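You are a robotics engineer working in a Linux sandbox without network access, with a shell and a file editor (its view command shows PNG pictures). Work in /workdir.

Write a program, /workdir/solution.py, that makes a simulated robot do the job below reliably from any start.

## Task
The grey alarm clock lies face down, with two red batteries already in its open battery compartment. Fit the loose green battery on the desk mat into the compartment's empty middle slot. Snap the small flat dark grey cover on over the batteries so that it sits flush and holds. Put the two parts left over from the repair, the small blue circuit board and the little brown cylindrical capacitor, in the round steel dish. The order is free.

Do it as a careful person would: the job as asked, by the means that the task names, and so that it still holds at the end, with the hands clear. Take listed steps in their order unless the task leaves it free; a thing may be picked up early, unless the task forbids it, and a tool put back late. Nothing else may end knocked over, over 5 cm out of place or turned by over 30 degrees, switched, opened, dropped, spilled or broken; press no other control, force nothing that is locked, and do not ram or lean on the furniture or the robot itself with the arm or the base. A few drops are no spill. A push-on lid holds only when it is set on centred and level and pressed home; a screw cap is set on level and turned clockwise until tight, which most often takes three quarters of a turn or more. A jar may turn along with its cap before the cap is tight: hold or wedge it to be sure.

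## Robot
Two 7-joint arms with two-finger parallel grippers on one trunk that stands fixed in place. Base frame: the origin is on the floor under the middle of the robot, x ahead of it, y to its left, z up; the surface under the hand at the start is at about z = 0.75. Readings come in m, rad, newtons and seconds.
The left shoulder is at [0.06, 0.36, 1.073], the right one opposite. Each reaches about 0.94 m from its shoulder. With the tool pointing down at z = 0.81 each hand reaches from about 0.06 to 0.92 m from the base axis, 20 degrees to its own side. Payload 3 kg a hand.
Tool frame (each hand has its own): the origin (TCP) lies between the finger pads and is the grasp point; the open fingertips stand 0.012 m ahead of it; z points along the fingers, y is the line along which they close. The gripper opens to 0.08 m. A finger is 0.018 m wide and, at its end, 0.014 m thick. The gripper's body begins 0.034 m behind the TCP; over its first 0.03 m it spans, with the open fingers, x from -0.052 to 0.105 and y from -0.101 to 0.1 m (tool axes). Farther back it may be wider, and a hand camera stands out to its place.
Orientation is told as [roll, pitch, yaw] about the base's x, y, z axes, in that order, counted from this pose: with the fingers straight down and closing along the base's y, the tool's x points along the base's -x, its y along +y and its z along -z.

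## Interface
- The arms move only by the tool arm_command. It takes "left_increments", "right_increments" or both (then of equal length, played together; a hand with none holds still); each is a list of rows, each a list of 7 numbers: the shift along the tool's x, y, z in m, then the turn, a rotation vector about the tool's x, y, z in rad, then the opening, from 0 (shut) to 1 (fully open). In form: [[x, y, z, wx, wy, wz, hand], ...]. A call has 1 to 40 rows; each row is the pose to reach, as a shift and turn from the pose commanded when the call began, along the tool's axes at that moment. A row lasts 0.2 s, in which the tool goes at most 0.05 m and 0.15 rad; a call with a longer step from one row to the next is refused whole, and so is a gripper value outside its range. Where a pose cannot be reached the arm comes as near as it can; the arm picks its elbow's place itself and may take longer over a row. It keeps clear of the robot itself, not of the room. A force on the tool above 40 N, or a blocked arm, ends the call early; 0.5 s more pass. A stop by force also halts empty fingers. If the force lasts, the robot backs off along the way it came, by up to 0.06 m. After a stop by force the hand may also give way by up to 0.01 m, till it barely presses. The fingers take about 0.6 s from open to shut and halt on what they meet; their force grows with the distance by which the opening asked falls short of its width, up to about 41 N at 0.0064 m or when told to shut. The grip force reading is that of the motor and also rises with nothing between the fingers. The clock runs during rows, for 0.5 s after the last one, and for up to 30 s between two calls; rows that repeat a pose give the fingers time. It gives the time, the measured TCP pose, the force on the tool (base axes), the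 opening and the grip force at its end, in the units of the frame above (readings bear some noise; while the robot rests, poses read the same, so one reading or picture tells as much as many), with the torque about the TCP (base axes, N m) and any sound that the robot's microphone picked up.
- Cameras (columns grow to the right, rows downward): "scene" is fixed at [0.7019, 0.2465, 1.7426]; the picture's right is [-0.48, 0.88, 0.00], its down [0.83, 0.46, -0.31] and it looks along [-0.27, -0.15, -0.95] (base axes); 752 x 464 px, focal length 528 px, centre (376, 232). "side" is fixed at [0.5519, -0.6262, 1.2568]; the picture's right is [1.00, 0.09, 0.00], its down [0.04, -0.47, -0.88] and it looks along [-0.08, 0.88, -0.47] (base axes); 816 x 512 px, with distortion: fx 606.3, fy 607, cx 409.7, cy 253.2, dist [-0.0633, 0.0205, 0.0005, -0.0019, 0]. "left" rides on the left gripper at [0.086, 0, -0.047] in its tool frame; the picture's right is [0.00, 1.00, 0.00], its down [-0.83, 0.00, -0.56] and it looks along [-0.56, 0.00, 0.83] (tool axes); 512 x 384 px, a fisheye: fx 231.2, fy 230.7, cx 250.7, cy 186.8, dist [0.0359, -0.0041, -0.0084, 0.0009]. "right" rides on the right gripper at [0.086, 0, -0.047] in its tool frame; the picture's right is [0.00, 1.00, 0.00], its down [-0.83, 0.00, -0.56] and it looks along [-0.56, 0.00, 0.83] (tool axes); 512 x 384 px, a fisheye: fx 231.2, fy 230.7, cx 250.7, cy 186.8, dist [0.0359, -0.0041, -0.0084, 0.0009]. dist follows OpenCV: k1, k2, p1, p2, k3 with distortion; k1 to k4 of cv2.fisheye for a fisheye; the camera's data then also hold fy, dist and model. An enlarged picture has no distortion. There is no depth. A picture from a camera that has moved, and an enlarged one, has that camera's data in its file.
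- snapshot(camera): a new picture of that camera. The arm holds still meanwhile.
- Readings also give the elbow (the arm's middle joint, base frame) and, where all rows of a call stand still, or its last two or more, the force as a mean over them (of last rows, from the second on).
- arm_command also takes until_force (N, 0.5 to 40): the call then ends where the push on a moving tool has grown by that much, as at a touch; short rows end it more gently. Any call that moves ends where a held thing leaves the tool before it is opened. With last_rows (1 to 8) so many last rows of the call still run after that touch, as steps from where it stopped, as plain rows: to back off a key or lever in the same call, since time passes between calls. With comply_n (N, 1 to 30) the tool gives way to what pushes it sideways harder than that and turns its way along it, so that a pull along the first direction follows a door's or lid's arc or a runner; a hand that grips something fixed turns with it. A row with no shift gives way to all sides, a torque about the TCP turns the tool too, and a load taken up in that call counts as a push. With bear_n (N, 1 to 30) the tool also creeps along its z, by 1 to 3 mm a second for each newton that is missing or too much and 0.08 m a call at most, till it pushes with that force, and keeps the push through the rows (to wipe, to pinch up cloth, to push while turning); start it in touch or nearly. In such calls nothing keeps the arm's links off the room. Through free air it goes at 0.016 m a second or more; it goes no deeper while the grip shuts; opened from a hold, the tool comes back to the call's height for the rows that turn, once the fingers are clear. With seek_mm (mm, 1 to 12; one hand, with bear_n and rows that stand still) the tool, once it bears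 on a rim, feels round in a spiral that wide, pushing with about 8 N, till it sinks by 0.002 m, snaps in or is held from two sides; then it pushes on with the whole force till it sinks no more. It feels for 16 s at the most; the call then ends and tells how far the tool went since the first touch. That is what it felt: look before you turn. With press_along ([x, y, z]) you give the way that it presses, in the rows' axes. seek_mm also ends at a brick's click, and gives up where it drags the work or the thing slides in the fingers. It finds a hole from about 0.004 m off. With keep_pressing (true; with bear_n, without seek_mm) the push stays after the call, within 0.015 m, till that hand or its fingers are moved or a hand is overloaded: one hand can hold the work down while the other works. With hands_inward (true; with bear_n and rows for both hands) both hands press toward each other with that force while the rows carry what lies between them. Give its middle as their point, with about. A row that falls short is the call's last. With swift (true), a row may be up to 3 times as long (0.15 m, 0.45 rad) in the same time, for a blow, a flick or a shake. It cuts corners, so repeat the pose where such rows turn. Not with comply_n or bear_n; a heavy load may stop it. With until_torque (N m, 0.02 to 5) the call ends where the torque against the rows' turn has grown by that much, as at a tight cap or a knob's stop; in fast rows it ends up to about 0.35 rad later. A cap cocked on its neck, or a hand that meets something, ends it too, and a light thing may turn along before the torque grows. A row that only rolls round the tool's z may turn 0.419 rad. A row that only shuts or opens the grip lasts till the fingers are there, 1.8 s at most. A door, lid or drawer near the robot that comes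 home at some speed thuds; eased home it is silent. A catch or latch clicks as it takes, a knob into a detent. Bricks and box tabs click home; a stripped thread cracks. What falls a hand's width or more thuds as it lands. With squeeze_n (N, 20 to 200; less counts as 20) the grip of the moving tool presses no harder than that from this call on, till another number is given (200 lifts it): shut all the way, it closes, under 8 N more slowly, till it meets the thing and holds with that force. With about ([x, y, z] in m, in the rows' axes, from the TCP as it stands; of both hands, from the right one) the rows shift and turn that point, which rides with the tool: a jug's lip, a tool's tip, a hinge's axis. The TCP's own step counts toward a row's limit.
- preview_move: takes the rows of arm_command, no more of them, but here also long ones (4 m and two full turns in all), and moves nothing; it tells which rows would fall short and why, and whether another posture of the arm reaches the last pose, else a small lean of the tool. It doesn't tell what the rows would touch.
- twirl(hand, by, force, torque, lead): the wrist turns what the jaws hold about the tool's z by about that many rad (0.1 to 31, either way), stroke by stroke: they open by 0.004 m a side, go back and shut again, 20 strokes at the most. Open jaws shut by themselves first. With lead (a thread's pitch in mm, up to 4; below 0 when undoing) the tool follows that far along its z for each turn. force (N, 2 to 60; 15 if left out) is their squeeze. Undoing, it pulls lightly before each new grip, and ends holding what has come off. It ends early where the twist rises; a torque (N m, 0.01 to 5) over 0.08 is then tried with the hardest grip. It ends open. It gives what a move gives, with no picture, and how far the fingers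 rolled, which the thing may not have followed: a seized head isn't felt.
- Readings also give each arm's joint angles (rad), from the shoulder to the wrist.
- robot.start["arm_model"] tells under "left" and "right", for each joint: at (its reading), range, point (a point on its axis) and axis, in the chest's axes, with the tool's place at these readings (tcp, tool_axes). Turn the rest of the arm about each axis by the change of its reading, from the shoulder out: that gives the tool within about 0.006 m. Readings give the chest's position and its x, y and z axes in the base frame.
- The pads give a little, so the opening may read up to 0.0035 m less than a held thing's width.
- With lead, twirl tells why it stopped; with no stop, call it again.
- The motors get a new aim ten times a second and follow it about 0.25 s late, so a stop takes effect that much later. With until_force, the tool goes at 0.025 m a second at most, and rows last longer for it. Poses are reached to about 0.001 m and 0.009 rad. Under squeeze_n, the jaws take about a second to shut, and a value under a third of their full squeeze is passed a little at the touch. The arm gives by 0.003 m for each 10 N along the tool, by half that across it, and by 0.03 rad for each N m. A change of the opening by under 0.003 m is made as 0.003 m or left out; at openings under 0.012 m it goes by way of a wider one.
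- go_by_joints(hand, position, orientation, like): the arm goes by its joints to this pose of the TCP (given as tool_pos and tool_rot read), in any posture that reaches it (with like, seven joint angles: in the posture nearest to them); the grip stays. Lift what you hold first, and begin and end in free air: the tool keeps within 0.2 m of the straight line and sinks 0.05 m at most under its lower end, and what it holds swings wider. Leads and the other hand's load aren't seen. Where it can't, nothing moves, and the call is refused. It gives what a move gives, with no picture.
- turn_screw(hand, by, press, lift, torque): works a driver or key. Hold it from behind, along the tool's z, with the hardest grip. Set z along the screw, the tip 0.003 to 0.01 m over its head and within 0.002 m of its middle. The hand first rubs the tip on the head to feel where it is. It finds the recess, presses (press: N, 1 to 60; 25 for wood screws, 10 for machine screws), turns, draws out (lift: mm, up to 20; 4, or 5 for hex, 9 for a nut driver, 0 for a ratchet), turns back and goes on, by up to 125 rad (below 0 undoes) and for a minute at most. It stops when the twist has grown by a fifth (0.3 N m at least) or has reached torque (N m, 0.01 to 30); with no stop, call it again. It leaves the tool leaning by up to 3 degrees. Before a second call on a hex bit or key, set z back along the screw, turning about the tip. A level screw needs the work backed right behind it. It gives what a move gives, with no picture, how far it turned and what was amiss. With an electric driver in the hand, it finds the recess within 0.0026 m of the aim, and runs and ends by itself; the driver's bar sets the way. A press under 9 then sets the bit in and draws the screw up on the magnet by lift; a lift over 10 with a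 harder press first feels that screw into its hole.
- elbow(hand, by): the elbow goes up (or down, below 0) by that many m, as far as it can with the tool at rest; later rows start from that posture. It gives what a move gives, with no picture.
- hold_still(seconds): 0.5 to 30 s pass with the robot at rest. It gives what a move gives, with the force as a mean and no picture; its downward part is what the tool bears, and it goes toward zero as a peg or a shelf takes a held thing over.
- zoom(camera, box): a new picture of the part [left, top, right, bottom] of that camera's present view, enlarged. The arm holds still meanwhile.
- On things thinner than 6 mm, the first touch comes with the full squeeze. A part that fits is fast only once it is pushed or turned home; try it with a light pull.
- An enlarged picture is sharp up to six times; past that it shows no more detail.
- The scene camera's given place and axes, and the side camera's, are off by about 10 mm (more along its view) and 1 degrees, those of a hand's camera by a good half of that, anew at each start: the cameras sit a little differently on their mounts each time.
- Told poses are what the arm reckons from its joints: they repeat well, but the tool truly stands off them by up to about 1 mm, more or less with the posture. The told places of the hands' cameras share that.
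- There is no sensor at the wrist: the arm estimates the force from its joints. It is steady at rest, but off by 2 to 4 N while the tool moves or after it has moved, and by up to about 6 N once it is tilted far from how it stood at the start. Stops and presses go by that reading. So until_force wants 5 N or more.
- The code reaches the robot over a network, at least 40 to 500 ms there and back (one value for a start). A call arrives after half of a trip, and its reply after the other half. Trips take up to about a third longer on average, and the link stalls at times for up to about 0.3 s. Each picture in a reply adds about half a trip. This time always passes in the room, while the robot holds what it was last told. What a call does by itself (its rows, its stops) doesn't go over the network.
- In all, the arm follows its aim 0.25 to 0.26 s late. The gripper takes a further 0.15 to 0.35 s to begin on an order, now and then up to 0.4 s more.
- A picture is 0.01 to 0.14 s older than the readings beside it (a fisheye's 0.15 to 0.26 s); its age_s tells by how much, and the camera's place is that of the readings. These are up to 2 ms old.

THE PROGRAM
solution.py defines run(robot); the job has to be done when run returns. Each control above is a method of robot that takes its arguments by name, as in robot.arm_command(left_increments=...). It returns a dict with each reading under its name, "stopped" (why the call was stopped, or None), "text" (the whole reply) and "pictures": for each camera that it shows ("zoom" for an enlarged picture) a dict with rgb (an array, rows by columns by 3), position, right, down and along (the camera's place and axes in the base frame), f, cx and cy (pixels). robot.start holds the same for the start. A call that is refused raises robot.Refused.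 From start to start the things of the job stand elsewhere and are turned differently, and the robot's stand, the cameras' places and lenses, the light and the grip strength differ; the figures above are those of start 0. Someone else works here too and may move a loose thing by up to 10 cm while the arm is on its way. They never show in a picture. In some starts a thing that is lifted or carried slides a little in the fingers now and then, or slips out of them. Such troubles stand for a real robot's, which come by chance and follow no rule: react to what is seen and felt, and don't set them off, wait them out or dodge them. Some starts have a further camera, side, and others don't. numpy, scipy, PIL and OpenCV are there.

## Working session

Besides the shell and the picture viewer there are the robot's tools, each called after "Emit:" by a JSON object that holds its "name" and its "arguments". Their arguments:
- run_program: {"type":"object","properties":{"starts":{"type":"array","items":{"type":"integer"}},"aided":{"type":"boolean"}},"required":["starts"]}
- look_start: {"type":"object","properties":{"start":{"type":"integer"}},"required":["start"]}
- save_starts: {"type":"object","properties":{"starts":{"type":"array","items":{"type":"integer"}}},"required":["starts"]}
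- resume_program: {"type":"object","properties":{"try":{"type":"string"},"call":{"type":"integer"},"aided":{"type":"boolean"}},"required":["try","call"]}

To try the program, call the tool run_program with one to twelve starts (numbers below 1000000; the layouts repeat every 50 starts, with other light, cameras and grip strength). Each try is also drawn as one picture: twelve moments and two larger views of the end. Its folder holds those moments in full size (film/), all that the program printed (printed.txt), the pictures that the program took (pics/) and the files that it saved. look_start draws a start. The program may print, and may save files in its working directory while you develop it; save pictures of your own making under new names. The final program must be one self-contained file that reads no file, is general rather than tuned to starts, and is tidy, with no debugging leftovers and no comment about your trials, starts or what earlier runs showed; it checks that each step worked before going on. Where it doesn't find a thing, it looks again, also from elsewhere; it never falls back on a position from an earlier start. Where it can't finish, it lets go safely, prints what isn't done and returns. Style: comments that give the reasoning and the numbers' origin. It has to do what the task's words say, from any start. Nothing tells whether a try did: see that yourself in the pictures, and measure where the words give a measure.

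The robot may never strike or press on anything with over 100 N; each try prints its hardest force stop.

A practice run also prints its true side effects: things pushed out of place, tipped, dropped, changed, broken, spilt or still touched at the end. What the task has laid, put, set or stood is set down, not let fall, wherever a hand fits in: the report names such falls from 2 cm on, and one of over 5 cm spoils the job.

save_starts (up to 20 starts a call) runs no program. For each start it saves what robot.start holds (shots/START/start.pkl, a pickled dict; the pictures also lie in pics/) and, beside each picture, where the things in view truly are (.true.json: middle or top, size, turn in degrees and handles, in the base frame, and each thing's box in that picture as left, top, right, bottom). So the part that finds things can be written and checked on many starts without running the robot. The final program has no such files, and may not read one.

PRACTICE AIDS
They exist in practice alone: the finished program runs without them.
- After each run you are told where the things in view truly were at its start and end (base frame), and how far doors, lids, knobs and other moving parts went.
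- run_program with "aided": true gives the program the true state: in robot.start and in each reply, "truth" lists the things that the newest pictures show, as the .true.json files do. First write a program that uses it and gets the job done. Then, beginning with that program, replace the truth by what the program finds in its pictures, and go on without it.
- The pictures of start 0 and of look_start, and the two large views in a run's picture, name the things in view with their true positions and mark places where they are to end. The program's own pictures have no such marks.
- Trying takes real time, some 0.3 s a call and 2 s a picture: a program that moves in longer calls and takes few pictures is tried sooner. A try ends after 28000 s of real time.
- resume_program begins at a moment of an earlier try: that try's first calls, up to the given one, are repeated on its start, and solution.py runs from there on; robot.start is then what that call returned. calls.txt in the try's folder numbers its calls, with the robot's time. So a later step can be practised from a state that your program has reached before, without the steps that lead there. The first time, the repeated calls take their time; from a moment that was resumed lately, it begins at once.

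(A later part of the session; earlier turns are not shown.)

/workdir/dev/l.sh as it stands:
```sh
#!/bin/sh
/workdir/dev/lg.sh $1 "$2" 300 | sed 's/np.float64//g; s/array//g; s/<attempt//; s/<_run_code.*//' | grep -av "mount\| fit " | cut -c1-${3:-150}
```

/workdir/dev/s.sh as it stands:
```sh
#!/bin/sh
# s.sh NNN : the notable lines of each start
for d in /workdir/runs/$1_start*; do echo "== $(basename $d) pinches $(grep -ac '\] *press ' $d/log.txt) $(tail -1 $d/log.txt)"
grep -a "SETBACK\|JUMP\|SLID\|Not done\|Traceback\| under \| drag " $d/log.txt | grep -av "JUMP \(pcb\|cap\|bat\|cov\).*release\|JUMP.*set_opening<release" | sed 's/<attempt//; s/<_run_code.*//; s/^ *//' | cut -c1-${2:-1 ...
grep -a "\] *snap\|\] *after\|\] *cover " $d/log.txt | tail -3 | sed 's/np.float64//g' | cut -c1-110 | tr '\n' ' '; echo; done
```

Emit:
{"name": "run_program", "arguments": {"starts": [2043,2044,2045,2046,2047,2048,2049,2011,2012], "aided": true}}

```text
start 2043: the program ran to its end; ended at 448 s after 257 calls; force stops 0; side effects: none; picture: runs/046_start2043/film.png
truly, at the start (base frame, m): small battery middle [0.448, -0.071, 0.758], turned 37.0 degrees; centre clock battery slot top [0.603, 0.225, 0.779], turned -95.0 degrees; alarm clock middle [0.605, 0.246, 0.772], turned -95.0 degrees; salvaged circuit board middle [0.439, -0.138, 0.757], turned 73.0 degrees; steel parts dish middle [0.671, -0.105, 0.774], turned 56.0 degrees; capacitor middle [0.525, -0.053, 0.759], turned 162.0 degrees; test lead plug middle [0.486, 0.29, 0.787], turned -5.0 degrees; range dial middle [0.481, 0.325, 0.783], turned to 135.0 degrees (shut 0.0, open 270.0); test lead plug middle [0.485, 0.276, 0.787], turned -5.0 degrees; multimeter middle [0.481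, 0.329, 0.766], turned -5.0 degrees; ribbon cable middle [0.567, 0.246, 0.777], its own corners [[0.564, 0.254, 0.762], [0.564, 0.237, 0.762], [0.577, 0.237, 0.788], [0.578, 0.254, 0.788]], 53% lying open; test probe middle [0.557, 0.321, 0.759], turned -88.0 degrees; small battery middle [0.591, 0.227, 0.785], turned -92.0 degrees; space key middle [0.667, 0.325, 0.782], slid to -0.0 (shut 0.0, open 0.004); small battery middle [0.614, 0.224, 0.785], turned -92.0 degrees; alt key middle [0.669, 0.397, 0.782], slid to -0.0 (shut 0.0, open 0.004)
truly, at the end (base frame, m): small battery middle [0.598, 0.225, 0.784], turned -84.0 degrees; centre clock battery slot top [0.598, 0.225, 0.779], turned -84.0 degrees; alarm clock middle [0.596, 0.246, 0.772], turned -84.0 degrees; salvaged circuit board middle [0.66, -0.055, 0.771], turned 12.0 degrees; steel parts dish middle [0.647, -0.059, 0.774], turned 56.0 degrees; capacitor middle [0.657, -0.099, 0.773], turned 103.0 degrees; fine brush middle [0.536, 0.505, 0.756], turned -22.0 degrees; range dial middle [0.481, 0.325, 0.783], turned to 135.0 degrees (shut 0.0, open 270.0); multimeter middle [0.481, 0.329, 0.766], turned -5.0 degrees; test lead plug middle [0.486, 0.29, 0.787], turned -5.0 degrees; test lead plug middle [0.485, 0.276, 0.787], turned -5.0 degrees; test probe middle [0.548, 0.32, 0.759], turned -93.0 degrees; phone middle [0.523, 0.649, 0.758], turned -70.0 degrees; computer power button middle [0.705, -0.503, 1.121], slid to -0.0 (shut 0.0, open 0.002); ctrl key middle [0.671, 0.444, 0.782], slid to -0.0 (shut 0.0, open 0.004); phone charger middle [0.497, 0.739, 0.818], turned -90.0 degrees
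truly, parts that move: range dial turns from 0 (shut) to 270 (open) degrees: 135 at the start, 135 to 135 on the way, 135 at the end; space key slides from 0 (shut) to 4 (open) mm: -0 at the start, -0 to -0 on the way, -0 at the end; alt key slides from 0 (shut) to 4 (open) mm: -0 at the start, -0 to -0 on the way, -0 at the end; ctrl key slides from 0 (shut) to 4 (open) mm: -0 at the start, -0 to -0 on the way, -0 at the end; menu mouse button slides from 0 (shut) to 1 (open) mm: -0 at the start, -0 to -0 on the way, -0 at the end; keypad enter key slides from 0 (shut) to 4 (open) mm: -0 at the start, -0 to -0 on the way, -0 at the end; scroll wheel turns from 0 (shut) to 360 (open) degrees: -0 at the start, -0 to -0 on the way, -0 at the end; keypad plus key slides from 0 (shut) to 4 (open) mm: -0 at the start, -0 to -0 on the way, -0 at the end

start 2044: the program ran to its end; ended at 390 s after 241 calls; force stops 0; side effects: none; picture: runs/046_start2044/film.png
truly, at the start (base frame, m): small battery middle [0.455, -0.092, 0.758], turned 97.0 degrees; centre clock battery slot top [0.603, 0.225, 0.779], turned -95.0 degrees; alarm clock middle [0.605, 0.246, 0.772], turned -95.0 degrees; salvaged circuit board middle [0.547, -0.156, 0.757], turned -96.0 degrees; steel parts dish middle [0.679, -0.124, 0.774], turned 117.0 degrees; capacitor middle [0.54, -0.099, 0.759], turned -28.0 degrees; test lead plug middle [0.486, 0.29, 0.787], turned -5.0 degrees; test lead plug middle [0.485, 0.277, 0.787], turned -5.0 degrees; range dial middle [0.481, 0.325, 0.783], turned to 135.0 degrees (shut 0.0, open 270.0); ribbon cable middle [0.567, 0.246, 0.777], its own corners [[0.564, 0.254, 0.762], [0.564, 0.237, 0.762], [0.577, 0.238, 0.788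], [0.578, 0.255, 0.788]], 53% lying open; small battery middle [0.591, 0.227, 0.785], turned -92.0 degrees; multimeter middle [0.481, 0.329, 0.766], turned -5.0 degrees; test probe middle [0.557, 0.321, 0.759], turned -88.0 degrees; small battery middle [0.614, 0.225, 0.785], turned -92.0 degrees; space key middle [0.667, 0.325, 0.782], slid to -0.0 (shut 0.0, open 0.004); clock circuit board middle [0.549, 0.24, 0.757], turned -90.0 degrees
truly, at the end (base frame, m): small battery middle [0.605, 0.224, 0.784], turned -94.0 degrees; centre clock battery slot top [0.606, 0.224, 0.779], turned -94.0 degrees; alarm clock middle [0.607, 0.245, 0.772], turned -94.0 degrees; salvaged circuit board middle [0.697, -0.12, 0.771], turned 96.0 degrees; steel parts dish middle [0.679, -0.124, 0.774], turned 117.0 degrees; capacitor middle [0.651, -0.116, 0.773], turned -84.0 degrees; fine brush middle [0.536, 0.505, 0.756], turned -22.0 degrees; range dial middle [0.481, 0.325, 0.783], turned to 135.0 degrees (shut 0.0, open 270.0); multimeter middle [0.481, 0.329, 0.766], turned -5.0 degrees; test lead plug middle [0.486, 0.29, 0.787], turned -5.0 degrees; test lead plug middle [0.485, 0.277, 0.787], turned -5.0 degrees; test probe middle [0.557, 0.321, 0.759], turned -88.0 degrees; phone middle [0.523, 0.65, 0.758], turned -70.0 degrees; computer power button middle [0.705, -0.503, 1.121], slid to -0.0 (shut 0.0, open 0.002); ctrl key middle [0.671, 0.444, 0.782], slid to -0.0 (shut 0.0, open 0.004); phone charger middle [0.497, 0.74, 0.818], turned -90.0 degrees
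truly, parts that move: range dial turns from 0 (shut) to 270 (open) degrees: 135 at the start, 135 to 135 on the way, 135 at the end; space key slides from 0 (shut) to 4 (open) mm: -0 at the start, -0 to -0 on the way, -0 at the end; monitor power button slides from 0 (shut) to 2 (open) mm: -0 at the start, -0 to -0 on the way, -0 at the end; keypad enter key slides from 0 (shut) to 4 (open) mm: -0 at the start, -0 to -0 on the way, -0 at the end; keypad plus key slides from 0 (shut) to 4 (open) mm: -0 at the start, -0 to -0 on the way, -0 at the end; keypad period key slides from 0 (shut) to 4 (open) mm: -0 at the start, -0 to -0 on the way, -0 at the end; keypad minus key slides from 0 (shut) to 4 (open) mm: -0 at the start, -0 to -0 on the way, -0 at the end; keypad three key slides from 0 (shut) to 4 (open) mm: -0 at the start, -0 to -0 on the way, -0 at the end

start 2045: the program ran to its end; ended at 471 s after 243 calls; force stops 0; side effects: none; picture: runs/046_start2045/film.png
truly, at the start (base frame, m): small battery middle [0.498, -0.059, 0.758], turned -155.0 degrees; centre clock battery slot top [0.603, 0.225, 0.779], turned -95.0 degrees; alarm clock middle [0.605, 0.246, 0.772], turned -95.0 degrees; salvaged circuit board middle [0.42, -0.162, 0.757], turned 156.0 degrees; steel parts dish middle [0.673, -0.138, 0.774], turned -45.0 degrees; capacitor middle [0.422, -0.073, 0.759], turned -78.0 degrees; test lead plug middle [0.486, 0.29, 0.787], turned -5.0 degrees; test lead plug middle [0.485, 0.277, 0.787], turned -5.0 degrees; range dial middle [0.481, 0.325, 0.783], turned to 135.0 degrees (shut 0.0, open 270.0); multimeter middle [0.481, 0.329, 0.766], turned -5.0 degrees; ribbon cable middle [0.567, 0.246, 0.777],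 its own corners [[0.564, 0.254, 0.762], [0.564, 0.237, 0.762], [0.577, 0.238, 0.788], [0.578, 0.255, 0.788]], 53% lying open; test probe middle [0.557, 0.321, 0.759], turned -88.0 degrees; small battery middle [0.591, 0.227, 0.785], turned -92.0 degrees; clock circuit board middle [0.549, 0.24, 0.757], turned -90.0 degrees; test probe middle [0.473, 0.151, 0.759], turned 79.0 degrees; small battery middle [0.614, 0.225, 0.785], turned -92.0 degrees
truly, at the end (base frame, m): small battery middle [0.6, 0.224, 0.784], turned -96.0 degrees; centre clock battery slot top [0.601, 0.224, 0.779], turned -95.0 degrees; alarm clock middle [0.603, 0.244, 0.772], turned -95.0 degrees; salvaged circuit board middle [0.692, -0.137, 0.771], turned 95.0 degrees; steel parts dish middle [0.673, -0.138, 0.774], turned -45.0 degrees; capacitor middle [0.647, -0.127, 0.773], turned -85.0 degrees; fine brush middle [0.536, 0.505, 0.756], turned -22.0 degrees; range dial middle [0.481, 0.325, 0.783], turned to 135.0 degrees (shut 0.0, open 270.0); multimeter middle [0.481, 0.329, 0.766], turned -5.0 degrees; test lead plug middle [0.486, 0.29, 0.787], turned -5.0 degrees; test lead plug middle [0.485, 0.277, 0.787], turned -5.0 degrees; test probe middle [0.557, 0.321, 0.759], turned -88.0 degrees; phone middle [0.523, 0.65, 0.758], turned -70.0 degrees; ctrl key middle [0.671, 0.444, 0.782], slid to -0.0 (shut 0.0, open 0.004); phone charger middle [0.497, 0.74, 0.818], turned -90.0 degrees; sys key middle [0.67, 0.421, 0.782], slid to -0.0 (shut 0.0, open 0.004)
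truly, parts that move: range dial turns from 0 (shut) to 270 (open) degrees: 135 at the start, 135 to 135 on the way, 135 at the end; ctrl key slides from 0 (shut) to 4 (open) mm: -0 at the start, -0 to -0 on the way, -0 at the end; menu mouse button slides from 0 (shut) to 1 (open) mm: -0 at the start, -0 to -0 on the way, -0 at the end; keypad enter key slides from 0 (shut) to 4 (open) mm: -0 at the start, -0 to -0 on the way, -0 at the end; scroll wheel turns from 0 (shut) to 360 (open) degrees: -0 at the start, -0 to -0 on the way, -0 at the end; monitor power button slides from 0 (shut) to 2 (open) mm: -0 at the start, -0 to -0 on the way, -0 at the end; keypad plus key slides from 0 (shut) to 4 (open) mm: -0 at the start, -0 to -0 on the way, -0 at the end; keypad minus key slides from 0 (shut) to 4 (open) mm: -0 at the start, -0 to -0 on the way, -0 at the end

start 2046: the program ran to its end; ended at 387 s after 238 calls; force stops 0; side effects: none; picture: runs/046_start2046/film.png
truly, at the start (base frame, m): small battery middle [0.394, -0.153, 0.758], turned -171.0 degrees; centre clock battery slot top [0.553, 0.225, 0.779], turned -95.0 degrees; alarm clock middle [0.555, 0.246, 0.772], turned -95.0 degrees; salvaged circuit board middle [0.385, -0.199, 0.757], turned 5.0 degrees; steel parts dish middle [0.628, -0.087, 0.774], turned 80.0 degrees; capacitor middle [0.464, -0.029, 0.759], turned -69.0 degrees; centre battery spring middle [0.555, 0.249, 0.784], slid to -0.0 (shut 0.0, open 0.003); small battery middle [0.541, 0.227, 0.785], turned -92.0 degrees; small battery middle [0.564, 0.225, 0.785], turned -92.0 degrees; ribbon cable middle [0.517, 0.246, 0.777], its own corners [[0.514, 0.254, 0.762], [0.514, 0.237, 0.762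], [0.527, 0.238, 0.788], [0.528, 0.255, 0.788]], 53% lying open; space key middle [0.617, 0.325, 0.782], slid to -0.0 (shut 0.0, open 0.004); test lead plug middle [0.436, 0.29, 0.787], turned -5.0 degrees; test lead plug middle [0.435, 0.277, 0.787], turned -5.0 degrees; monitor power button middle [0.87, -0.027, 0.963], slid to -0.0 (shut 0.0, open 0.002); second alt key middle [0.615, 0.254, 0.782], slid to -0.0 (shut 0.0, open 0.004); n key middle [0.636, 0.308, 0.782], slid to -0.0 (shut 0.0, open 0.004)
truly, at the end (base frame, m): small battery middle [0.554, 0.232, 0.784], turned -95.0 degrees; centre clock battery slot top [0.555, 0.232, 0.779], turned -94.0 degrees; alarm clock middle [0.557, 0.253, 0.772], turned -94.0 degrees; salvaged circuit board middle [0.646, -0.085, 0.771], turned -80.0 degrees; steel parts dish middle [0.629, -0.087, 0.774], turned 79.0 degrees; capacitor middle [0.604, -0.101, 0.773], turned 101.0 degrees; fine brush middle [0.486, 0.505, 0.756], turned -22.0 degrees; computer power button middle [0.655, -0.503, 1.121], slid to -0.0 (shut 0.0, open 0.002); range dial middle [0.431, 0.325, 0.783], turned to 135.0 degrees (shut 0.0, open 270.0); ctrl key middle [0.621, 0.444, 0.782], slid to -0.0 (shut 0.0, open 0.004); multimeter middle [0.431, 0.329, 0.766], turned -5.0 degrees; sys key middle [0.62, 0.421, 0.782], slid to -0.0 (shut 0.0, open 0.004); test lead plug middle [0.436, 0.29, 0.787], turned -5.0 degrees; alt key middle [0.619, 0.397, 0.782], slid to -0.0 (shut 0.0, open 0.004); shift key middle [0.64, 0.434, 0.782], slid to -0.0 (shut 0.0, open 0.004); test lead plug middle [0.435, 0.277, 0.787], turned -5.0 degrees
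truly, parts that move: centre battery spring slides from 0 (shut) to 3 (open) mm: -0 at the start, -0 to 3 on the way, 1.1 at the end; space key slides from 0 (shut) to 4 (open) mm: -0 at the start, -0 to -0 on the way, -0 at the end; monitor power button slides from 0 (shut) to 2 (open) mm: -0 at the start, -0 to -0 on the way, -0 at the end; second alt key slides from 0 (shut) to 4 (open) mm: -0 at the start, -0 to -0 on the way, -0 at the end; n key slides from 0 (shut) to 4 (open) mm: -0 at the start, -0 to -0 on the way, -0 at the end; range dial turns from 0 (shut) to 270 (open) degrees: 135 at the start, 135 to 135 on the way, 135 at the end; ctrl key slides from 0 (shut) to 4 (open) mm: -0 at the start, -0 to -0 on the way, -0 at the end; sys key slides from 0 (shut) to 4 (open) mm: -0 at the start, -0 to -0 on the way, -0 at the end

start 2047: the program ran to its end; ended at 430 s after 276 calls; force stops 0; side effects: none; picture: runs/046_start2047/film.png
truly, at the start (base frame, m): small battery middle [0.577, -0.07, 0.758], turned -75.0 degrees; centre clock battery slot top [0.653, 0.225, 0.779], turned -95.0 degrees; alarm clock middle [0.655, 0.246, 0.772], turned -95.0 degrees; salvaged circuit board middle [0.485, -0.144, 0.757], turned 103.0 degrees; steel parts dish middle [0.73, -0.128, 0.774], turned 153.0 degrees; capacitor middle [0.474, -0.066, 0.759], turned -54.0 degrees; test lead plug middle [0.536, 0.29, 0.787], turned -5.0 degrees; test lead plug middle [0.535, 0.276, 0.787], turned -5.0 degrees; range dial middle [0.531, 0.325, 0.783], turned to 135.0 degrees (shut 0.0, open 270.0); multimeter middle [0.531, 0.329, 0.766], turned -5.0 degrees; ribbon cable middle [0.617, 0.246, 0.777], its own corners [[0.614, 0.254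, 0.762], [0.614, 0.237, 0.762], [0.627, 0.237, 0.788], [0.628, 0.254, 0.788]], 53% lying open; small battery middle [0.641, 0.227, 0.785], turned -92.0 degrees; test probe middle [0.607, 0.321, 0.759], turned -88.0 degrees; small battery middle [0.664, 0.224, 0.785], turned -92.0 degrees; clock circuit board middle [0.599, 0.239, 0.757], turned -90.0 degrees; space key middle [0.717, 0.325, 0.782], slid to -0.0 (shut 0.0, open 0.004)
truly, at the end (base frame, m): small battery middle [0.655, 0.224, 0.784], turned -95.0 degrees; centre clock battery slot top [0.655, 0.224, 0.779], turned -95.0 degrees; alarm clock middle [0.657, 0.245, 0.772], turned -95.0 degrees; salvaged circuit board middle [0.747, -0.124, 0.771], turned 94.0 degrees; steel parts dish middle [0.73, -0.128, 0.774], turned 153.0 degrees; capacitor middle [0.703, -0.121, 0.773], turned -85.0 degrees; range dial middle [0.531, 0.325, 0.783], turned to 135.0 degrees (shut 0.0, open 270.0); fine brush middle [0.586, 0.505, 0.756], turned -22.0 degrees; multimeter middle [0.531, 0.329, 0.766], turned -5.0 degrees; test lead plug middle [0.536, 0.29, 0.787], turned -5.0 degrees; test lead plug middle [0.535, 0.276, 0.787], turned -5.0 degrees; phone middle [0.573, 0.649, 0.758], turned -70.0 degrees; phone charger middle [0.547, 0.739, 0.818], turned -90.0 degrees; test probe middle [0.607, 0.321, 0.759], turned -88.0 degrees; test lead middle [0.475, 0.399, 0.694]; travel adaptor middle [0.499, 0.736, 0.798], turned -90.0 degrees
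truly, parts that move: range dial turns from 0 (shut) to 270 (open) degrees: 135 at the start, 135 to 135 on the way, 135 at the end; space key slides from 0 (shut) to 4 (open) mm: -0 at the start, -0 to -0 on the way, -0 at the end; menu mouse button slides from 0 (shut) to 1 (open) mm: -0 at the start, -0 to -0 on the way, -0 at the end; scroll wheel turns from 0 (shut) to 360 (open) degrees: -0 at the start, -0 to -0 on the way, -0 at the end; keypad enter key slides from 0 (shut) to 4 (open) mm: -0 at the start, -0 to -0 on the way, -0 at the end; monitor power button slides from 0 (shut) to 2 (open) mm: -0 at the start, -0 to -0 on the way, -0 at the end; keypad plus key slides from 0 (shut) to 4 (open) mm: -0 at the start, -0 to -0 on the way, -0 at the end; keypad period key slides from 0 (shut) to 4 (open) mm: -0 at the start, -0 to -0 on the way, -0 at the end

start 2048: the program ran to its end; ended at 430 s after 276 calls; force stops 1, the hardest at 40 N; side effects: none; picture: runs/046_start2048/film.png
truly, at the start (base frame, m): small battery middle [0.39, -0.155, 0.758], turned 43.0 degrees; centre clock battery slot top [0.553, 0.175, 0.779], turned -95.0 degrees; alarm clock middle [0.555, 0.196, 0.772], turned -95.0 degrees; salvaged circuit board middle [0.419, -0.257, 0.757], turned 6.0 degrees; steel parts dish middle [0.623, -0.179, 0.774], turned 95.0 degrees; capacitor middle [0.404, -0.059, 0.759], turned 39.0 degrees; monitor power button middle [0.87, -0.077, 0.963], slid to -0.0 (shut 0.0, open 0.002); plastic jug middle [0.584, -0.413, 0.818], turned -10.0 degrees; keypad enter key middle [0.618, -0.013, 0.782], slid to -0.0 (shut 0.0, open 0.004); keypad plus key middle [0.656, -0.014, 0.782], slid to -0.0 (shut 0.0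, open 0.004); keypad minus key middle [0.684, -0.015, 0.782], slid to -0.0 (shut 0.0, open 0.004); keypad period key middle [0.609, 0.006, 0.782], slid to -0.0 (shut 0.0, open 0.004); keypad three key middle [0.628, 0.006, 0.782], slid to -0.0 (shut 0.0, open 0.004); keypad six key middle [0.647, 0.005, 0.782], slid to -0.0 (shut 0.0, open 0.004); keypad nine key middle [0.666, 0.005, 0.782], slid to -0.0 (shut 0.0, open 0.004); menu mouse button middle [0.535, -0.006, 0.775], slid to -0.0 (shut 0.0, open 0.001)
truly, at the end (base frame, m): small battery middle [0.553, 0.184, 0.784], turned -94.0 degrees; centre clock battery slot top [0.553, 0.184, 0.779], turned -94.0 degrees; alarm clock middle [0.555, 0.204, 0.772], turned -94.0 degrees; salvaged circuit board middle [0.641, -0.179, 0.771], turned -88.0 degrees; steel parts dish middle [0.623, -0.179, 0.774], turned 95.0 degrees; capacitor middle [0.596, -0.171, 0.773], turned -87.0 degrees; fine brush middle [0.486, 0.455, 0.756], turned -22.0 degrees; phone charger middle [0.447, 0.689, 0.818], turned -90.0 degrees; lamp adaptor middle [0.481, 0.689, 0.822], turned -90.0 degrees; phone middle [0.473, 0.599, 0.758], turned -70.0 degrees; lamp lead middle [0.526, 0.685, 0.812]; ctrl key middle [0.621, 0.394, 0.782], slid to -0.0 (shut 0.0, open 0.004); travel adaptor middle [0.399, 0.686, 0.798], turned -90.0 degrees; sys key middle [0.62, 0.37, 0.782], slid to -0.0 (shut 0.0, open 0.004); range dial middle [0.431, 0.275, 0.783], turned to 135.0 degrees (shut 0.0, open 270.0); shift key middle [0.64, 0.384, 0.782], slid to -0.0 (shut 0.0, open 0.004)
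truly, parts that move: monitor power button slides from 0 (shut) to 2 (open) mm: -0 at the start, -0 to -0 on the way, -0 at the end; keypad enter key slides from 0 (shut) to 4 (open) mm: -0 at the start, -0 to -0 on the way, -0 at the end; keypad plus key slides from 0 (shut) to 4 (open) mm: -0 at the start, -0 to -0 on the way, -0 at the end; keypad minus key slides from 0 (shut) to 4 (open) mm: -0 at the start, -0 to -0 on the way, -0 at the end; keypad period key slides from 0 (shut) to 4 (open) mm: -0 at the start, -0 to -0 on the way, -0 at the end; keypad three key slides from 0 (shut) to 4 (open) mm: -0 at the start, -0 to -0 on the way, -0 at the end; keypad six key slides from 0 (shut) to 4 (open) mm: -0 at the start, -0 to -0 on the way, -0 at the end; keypad nine key slides from 0 (shut) to 4 (open) mm: -0 at the start, -0 to -0 on the way, -0 at the end

start 2049: the program ran to its end; ended at 404 s after 247 calls; force stops 0; side effects: none; picture: runs/046_start2049/film.png
truly, at the start (base frame, m): small battery middle [0.518, -0.059, 0.758], turned -95.0 degrees; centre clock battery slot top [0.603, 0.275, 0.779], turned -95.0 degrees; alarm clock middle [0.605, 0.296, 0.772], turned -95.0 degrees; salvaged circuit board middle [0.483, -0.12, 0.757], turned -6.0 degrees; steel parts dish middle [0.691, -0.083, 0.774], turned 20.0 degrees; capacitor middle [0.483, -0.053, 0.759], turned -70.0 degrees; test lead plug middle [0.486, 0.34, 0.787], turned -5.0 degrees; test lead plug middle [0.485, 0.327, 0.787], turned -5.0 degrees; range dial middle [0.481, 0.375, 0.783], turned to 135.0 degrees (shut 0.0, open 270.0); ribbon cable middle [0.567, 0.296, 0.777], its own corners [[0.564, 0.304, 0.762], [0.564, 0.287, 0.762], [0.577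, 0.288, 0.788], [0.578, 0.305, 0.788]], 53% lying open; small battery middle [0.591, 0.277, 0.785], turned -92.0 degrees; space key middle [0.667, 0.375, 0.782], slid to -0.0 (shut 0.0, open 0.004); small battery middle [0.614, 0.275, 0.785], turned -92.0 degrees; test probe middle [0.557, 0.371, 0.759], turned -88.0 degrees; alt key middle [0.669, 0.447, 0.782], slid to -0.0 (shut 0.0, open 0.004); b key middle [0.686, 0.377, 0.782], slid to -0.0 (shut 0.0, open 0.004)
truly, at the end (base frame, m): small battery middle [0.603, 0.276, 0.784], turned -94.0 degrees; centre clock battery slot top [0.604, 0.276, 0.779], turned -94.0 degrees; alarm clock middle [0.605, 0.296, 0.772], turned -94.0 degrees; salvaged circuit board middle [0.708, -0.078, 0.771], turned -81.0 degrees; steel parts dish middle [0.691, -0.083, 0.774], turned 20.0 degrees; capacitor middle [0.666, -0.093, 0.773], turned 99.0 degrees; range dial middle [0.481, 0.375, 0.783], turned to 135.0 degrees (shut 0.0, open 270.0); test lead plug middle [0.486, 0.34, 0.787], turned -5.0 degrees; multimeter middle [0.481, 0.379, 0.766], turned -5.0 degrees; test lead plug middle [0.485, 0.327, 0.787], turned -5.0 degrees; fine brush middle [0.536, 0.555, 0.756], turned -22.0 degrees; test probe middle [0.557, 0.371, 0.759], turned -88.0 degrees; sys key middle [0.67, 0.471, 0.782], slid to -0.0 (shut 0.0, open 0.004); ctrl key middle [0.671, 0.494, 0.782], slid to -0.0 (shut 0.0, open 0.004); alt key middle [0.669, 0.447, 0.782], slid to -0.0 (shut 0.0, open 0.004); ribbon cable middle [0.568, 0.297, 0.778], its own corners [[0.565, 0.305, 0.762], [0.565, 0.288, 0.762], [0.578, 0.287, 0.788], [0.578, 0.304, 0.788]], 53% lying open
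truly, parts that move: range dial turns from 0 (shut) to 270 (open) degrees: 135 at the start, 135 to 135 on the way, 135 at the end; space key slides from 0 (shut) to 4 (open) mm: -0 at the start, -0 to -0 on the way, -0 at the end; alt key slides from 0 (shut) to 4 (open) mm: -0 at the start, -0 to -0 on the way, -0 at the end; b key slides from 0 (shut) to 4 (open) mm: -0 at the start, -0 to -0 on the way, -0 at the end; sys key slides from 0 (shut) to 4 (open) mm: -0 at the start, -0 to -0 on the way, -0 at the end; ctrl key slides from 0 (shut) to 4 (open) mm: -0 at the start, -0 to -0 on the way, -0 at the end; monitor power button slides from 0 (shut) to 2 (open) mm: -0 at the start, -0 to -0 on the way, -0 at the end; computer power button slides from 0 (shut) to 2 (open) mm: -0 at the start, -0 to -0 on the way, -0 at the end

start 2011: the program ran to its end; ended at 452 s after 252 calls; force stops 0; side effects: none; picture: runs/046_start2011/film.png
truly, at the start (base frame, m): small battery middle [0.586, -0.024, 0.758], turned 82.0 degrees; centre clock battery slot top [0.603, 0.225, 0.779], turned -95.0 degrees; alarm clock middle [0.605, 0.246, 0.772], turned -95.0 degrees; salvaged circuit board middle [0.466, -0.184, 0.757], turned 135.0 degrees; steel parts dish middle [0.68, -0.1, 0.774], turned -90.0 degrees; capacitor middle [0.479, -0.076, 0.759], turned -57.0 degrees; small battery middle [0.591, 0.227, 0.785], turned -92.0 degrees; test lead plug middle [0.485, 0.276, 0.787], turned -5.0 degrees; test lead plug middle [0.486, 0.29, 0.787], turned -5.0 degrees; small battery middle [0.614, 0.224, 0.785], turned -92.0 degrees; ribbon cable middle [0.567, 0.246, 0.777], its own corners [[0.564, 0.254, 0.762], [0.564, 0.237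, 0.762], [0.577, 0.237, 0.788], [0.578, 0.254, 0.788]], 53% lying open; range dial middle [0.481, 0.325, 0.783], turned to 135.0 degrees (shut 0.0, open 270.0); second alt key middle [0.665, 0.254, 0.782], slid to -0.0 (shut 0.0, open 0.004); fn key middle [0.664, 0.23, 0.782], slid to -0.0 (shut 0.0, open 0.004); menu key middle [0.663, 0.206, 0.782], slid to -0.0 (shut 0.0, open 0.004); space key middle [0.667, 0.325, 0.782], slid to -0.0 (shut 0.0, open 0.004)
truly, at the end (base frame, m): small battery middle [0.604, 0.227, 0.784], turned -94.0 degrees; centre clock battery slot top [0.604, 0.227, 0.779], turned -94.0 degrees; alarm clock middle [0.605, 0.248, 0.772], turned -94.0 degrees; salvaged circuit board middle [0.688, -0.158, 0.771], turned 93.0 degrees; steel parts dish middle [0.671, -0.16, 0.774], turned -89.0 degrees; capacitor middle [0.644, -0.152, 0.773], turned -87.0 degrees; fine brush middle [0.536, 0.505, 0.756], turned -22.0 degrees; range dial middle [0.481, 0.325, 0.783], turned to 135.0 degrees (shut 0.0, open 270.0); multimeter middle [0.481, 0.329, 0.766], turned -5.0 degrees; test lead plug middle [0.486, 0.29, 0.787], turned -5.0 degrees; test lead plug middle [0.485, 0.276, 0.787], turned -5.0 degrees; test probe middle [0.557, 0.321, 0.759], turned -88.0 degrees; phone middle [0.523, 0.649, 0.758], turned -70.0 degrees; ctrl key middle [0.671, 0.444, 0.782], slid to -0.0 (shut 0.0, open 0.004); phone charger middle [0.497, 0.739, 0.818], turned -90.0 degrees; sys key middle [0.67, 0.42, 0.782], slid to -0.0 (shut 0.0, open 0.004)
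truly, parts that move: range dial turns from 0 (shut) to 270 (open) degrees: 135 at the start, 135 to 135 on the way, 135 at the end; second alt key slides from 0 (shut) to 4 (open) mm: -0 at the start, -0 to -0 on the way, -0 at the end; fn key slides from 0 (shut) to 4 (open) mm: -0 at the start, -0 to -0 on the way, -0 at the end; menu key slides from 0 (shut) to 4 (open) mm: -0 at the start, -0 to -0 on the way, -0 at the end; space key slides from 0 (shut) to 4 (open) mm: -0 at the start, -0 to -0 on the way, -0 at the end; ctrl key slides from 0 (shut) to 4 (open) mm: -0 at the start, -0 to -0 on the way, -0 at the end; menu mouse button slides from 0 (shut) to 1 (open) mm: -0 at the start, -0 to -0 on the way, -0 at the end; keypad enter key slides from 0 (shut) to 4 (open) mm: -0 at the start, -0 to -0 on the way, -0 at the end

start 2012: the program ran to its end; ended at 402 s after 253 calls; force stops 0; side effects: none; picture: runs/046_start2012/film.png
truly, at the start (base frame, m): small battery middle [0.369, -0.109, 0.758], turned 93.0 degrees; centre clock battery slot top [0.553, 0.275, 0.779], turned -95.0 degrees; alarm clock middle [0.555, 0.296, 0.772], turned -95.0 degrees; salvaged circuit board middle [0.429, -0.077, 0.757], turned -36.0 degrees; steel parts dish middle [0.619, -0.054, 0.774], turned -71.0 degrees; capacitor middle [0.488, -0.011, 0.759], turned -108.0 degrees; test lead plug middle [0.436, 0.34, 0.787], turned -5.0 degrees; test lead plug middle [0.435, 0.326, 0.787], turned -5.0 degrees; plastic jug middle [0.584, -0.313, 0.818], turned -10.0 degrees; range dial middle [0.431, 0.375, 0.783], turned to 135.0 degrees (shut 0.0, open 270.0); centre battery spring middle [0.555, 0.299, 0.784], slid to -0.0 (shut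 0.0, open 0.003); ribbon cable middle [0.517, 0.296, 0.777], its own corners [[0.514, 0.304, 0.762], [0.514, 0.287, 0.762], [0.527, 0.287, 0.788], [0.528, 0.304, 0.788]], 53% lying open; small battery middle [0.541, 0.277, 0.785], turned -92.0 degrees; multimeter middle [0.431, 0.379, 0.766], turned -5.0 degrees; monitor power button middle [0.87, 0.023, 0.963], slid to -0.0 (shut 0.0, open 0.002); test probe middle [0.507, 0.371, 0.759], turned -88.0 degrees
truly, at the end (base frame, m): small battery middle [0.552, 0.277, 0.784], turned -96.0 degrees; centre clock battery slot top [0.553, 0.276, 0.779], turned -96.0 degrees; alarm clock middle [0.555, 0.297, 0.772], turned -96.0 degrees; salvaged circuit board middle [0.636, -0.051, 0.771], turned -76.0 degrees; steel parts dish middle [0.619, -0.054, 0.774], turned -71.0 degrees; capacitor middle [0.595, -0.071, 0.773], turned 104.0 degrees; range dial middle [0.431, 0.375, 0.783], turned to 135.0 degrees (shut 0.0, open 270.0); test lead plug middle [0.436, 0.34, 0.787], turned -5.0 degrees; multimeter middle [0.431, 0.379, 0.766], turned -5.0 degrees; test lead plug middle [0.435, 0.326, 0.787], turned -5.0 degrees; fine brush middle [0.486, 0.555, 0.756], turned -22.0 degrees; test probe middle [0.507, 0.371, 0.759], turned -88.0 degrees; sys key middle [0.62, 0.47, 0.782], slid to -0.0 (shut 0.0, open 0.004); ctrl key middle [0.621, 0.494, 0.782], slid to -0.0 (shut 0.0, open 0.004); alt key middle [0.619, 0.447, 0.782], slid to -0.0 (shut 0.0, open 0.004); shift key middle [0.64, 0.484, 0.782], slid to -0.0 (shut 0.0, open 0.004)
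truly, parts that move: range dial turns from 0 (shut) to 270 (open) degrees: 135 at the start, 135 to 135 on the way, 135 at the end; centre battery spring slides from 0 (shut) to 3 (open) mm: -0 at the start, -0 to 3 on the way, 1.1 at the end; monitor power button slides from 0 (shut) to 2 (open) mm: -0 at the start, -0 to -0 on the way, -0 at the end; sys key slides from 0 (shut) to 4 (open) mm: -0 at the start, -0 to -0 on the way, -0 at the end; ctrl key slides from 0 (shut) to 4 (open) mm: -0 at the start, -0 to -0 on the way, -0 at the end; menu mouse button slides from 0 (shut) to 1 (open) mm: -0 at the start, -0 to -0 on the way, -0 at the end; scroll wheel turns from 0 (shut) to 360 (open) degrees: -0 at the start, -0 to -0 on the way, -0 at the end; keypad enter key slides from 0 (shut) to 4 (open) mm: -0 at the start, -0 to -0 on the way, -0 at the end
```

```bash
cd /workdir; dev/s.sh 046 140
```

```text
== 046_start2011 pinches 2 calls 252 pics 57 t 451.7 cpu 26
[6] t9.1 JUMP dish [0.671, -0.16, 0.774] -89.0 0 [0.753, 0.795] from [0.68, -0.1, 0.774] look<calibration_views<prepare
[236]    snap snap 32 [-1.3  1.  23.8] 0.7954 0.7937 [238]    after 0.7944 [242]    cover [-0.2  0.6] 0.2 0.7934 0.8 
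== 046_start2012 pinches 2 calls 253 pics 56 t 402.4 cpu 24
[237]    snap snap 29 [-3.   0.4 25.2] 0.7954 0.7938 [239]    after 0.7942 [243]    cover [0.7 0.7] 0.4 0.7951 0.8 
== 046_start2043 pinches 2 calls 257 pics 57 t 447.9 cpu 21
[6] t9.0 JUMP dish [0.647, -0.059, 0.774] 56.0 0 [0.753, 0.795] from [0.671, -0.105, 0.774] look<calibration_views<prepare
[40] t65.2 SLID pcb [ 2.   0.4  8.9 89.6  1.  -0.3 41. ] [0.659, -0.053, 0.808] [0.804, 0.812] settle<carry<put_in_dish
[41] t66.2 SLID pcb [  2.1  -0.4   8.6 -90.    1.   -0.3  41. ] [0.659, -0.054, 0.808] [0.804, 0.812] settle<carry<put_in_dish
[42] t67.2 SLID pcb [ 2.  -0.2  8.5 90.   0.   0.2 41. ] [0.659, -0.054, 0.808] [0.804, 0.812] settle<carry<put_in_dish
[241]    snap snap 26 [-0.5 -1.3 18.7] 0.7949 0.7935 [243]    after 0.7935 [247]    cover [-0.2  0.8] 0.2 0.7934 0.79 
== 046_start2044 pinches 2 calls 241 pics 56 t 390.1 cpu 19
[225]    snap snap 20 [ 0.1  0.9 11.5] 0.7954 0.7941 [227]    after 0.7944 [231]    cover [-0.5 -0.5] -0.1 0.7953 0.81 
== 046_start2045 pinches 2 calls 243 pics 56 t 471.2 cpu 20
[227]    snap snap 32 [ 0.1  2.3 25.8] 0.7951 0.7936 [229]    after 0.7939 [233]    cover [-0.7  2.2] -0.4 0.7934 0.83 
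== 046_start2046 pinches 2 calls 238 pics 56 t 386.9 cpu 20
[222]    snap snap 32 [-2.7  0.1 25.7] 0.7953 0.7936 [224]    after 0.7939 [228]    cover [-0.7  0.6] 0.1 0.7935 0.82 
== 046_start2047 pinches 2 calls 276 pics 64 t 430.4 cpu 22
[41] t57.2 JUMP pcb [0.57, -0.179, 0.757] 99.0 0 [0.753, 0.761] from [0.485, -0.144, 0.757] touch<pick<put_in_dish
[45] SETBACK Set the fingers missed the circuit board
[258]    snap snap 29 [-3.8  3.2 21.1] 0.7964 0.7947 [260]    after 0.7951 [264]    cover [-1.3 -0.2] 0.7 0.7934 0.76 
== 046_start2048 pinches 2 calls 276 pics 62 t 430.3 cpu 28
[67] t97.5 SLID cap [ 8.4 -0.9  8.4 -0.2  0.  -0.3 11.2] [0.597, -0.17, 0.809] [0.803, 0.816] settle<carry<put_in_dish
[213] t323.6 JUMP cov [0.559, 0.254, 0.793] -94.0 11 [0.785, 0.801] from [0.55, 0.37, 0.806] settle<carry<approach_slot<lay_cover<fit_cover
[213] SETBACK Set stopped in row 5 (left hand): the held thing left the tool; the commanded pose is now the 
[260]    snap snap 20 [ 0.7  0.  14.9] 0.7954 0.7941 [262]    after 0.7942 [266]    cover [1.7 1.5] -0.6 0.7952 0.8 
== 046_start2049 pinches 2 calls 247 pics 56 t 404.1 cpu 20
[231]    snap snap 32 [-0.7  1.1 21.9] 0.7956 0.7941 [233]    after 0.7943 [237]    cover [-0.2  1.4] 0.5 0.7953 0.81 
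```

```bash
cd /workdir; n=$(grep -a "ODD.*passed its limit" runs/046_start2048/log.txt | sed 's/.*\[\([0-9]*\)\] ODD.*/\1/'); echo $n; grep -a -B9 -A6 "ODD.*passed its limit" runs/046_start2048/log.txt | sed 's/np.float64//g; s/array//g; s/<attempt//; s/ J \[.*//' | cut -c1-190; grep -a "now clock" runs/046_start2043/log.txt | cut -c1-150
```

```text
34
      [28] pic 12 picture<obstacles<pick<put_in_dish [ 0.412 -0.208  0.979]
[28]    grasp circuit board [ 0.4194 -0.2574  0.755 ] turn 0 open 0.038 True room 0.0433 floor 0.753
      [29] mv pick<put_in_dish right [0.4193, -0.2582, 0.8645] [0.  0.1 5.9] w 0.0378 gf 0.1 F [0.3, 0.4, 2.3] 
      [30] mv settle<pick<put_in_dish right [0.4191, -0.2569, 0.8162] [0.  0.2 6.4] w 0.0378 gf 0.0 F [-1.5, 1.3, 1.1] 
      [31] mv settle<pick<put_in_dish right [0.4193, -0.2571, 0.8159] [0.  0.2 6.4] w 0.0378 gf 0.0 F [-1.4, 1.0, 0.7] 
      [32] pic 13 picture<glance<pick<put_in_dish [ 0.335 -0.267  0.865]
[32]    glance circuit board (([4.3, 0.2, 0. ]), (0.0), 0.94)
      [33] mv touch<pick<put_in_dish right [0.4197, -0.2574, 0.7765] [0.  0.2 6.4] w 0.0378 gf 0.1 F [-1.8, 1.2, 1.6] 
      [34] mv touch<pick<put_in_dish right [0.4199, -0.2575, 0.7657] [0.  0.2 6.4] w 0.0378 gf 0.0 F [-0.3, -0.9, 3.2] stop
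    [34] ODD touch<pick<put_in_dish ['stopped in row 8 (right hand): the force on the tool passed its limit at 40 N (the readings are from after the stop); the commanded pose is now the meas
[34]    touch 0.7537
      [35] mv pick<put_in_dish right [0.4198, -0.2575, 0.7657] [0.  0.2 6.4] w 0.0378 gf 0.1 F [-0.2, -0.7, 2.7] 
      [36] mv pick<put_in_dish right [0.4198, -0.2575, 0.7657] [0.  0.2 6.4] w 0.031 gf 17.2 F [-0.3, -0.6, 2.3] 
    [36] t47.6 held pcb [ 0.7  0.6  8.7 -0.4  0.   0.2 31. ] [0.419, -0.257, 0.757] [0.753, 0.761] pick<put_in_dish
      [37] mv rise<pick<put_in_dish right [0.4188, -0.2578, 0.8163] [0.  0.  6.4] w 0.031 gf 17.5 F [-0.7, 0.6, 0.6] 
    [37] t48.9 held pcb [ 0.8 -0.1  8.3 -0.4  0.   0.  31. ] [0.418, -0.258, 0.808] [0.804, 0.812] rise<pick<put_in_dish
    [161] t272.2 now clock [0.597, 0.249, 0.772] -83.0 0 [0.753, 0.792] from [0.605, 0.246, 0.772] pinch<fit_battery<attempt
    [178] t300.7 now clock [0.597, 0.246, 0.772] -83.0 0 [0.753, 0.792] from [0.597, 0.249, 0.772] pinch<fit_battery<attempt
```

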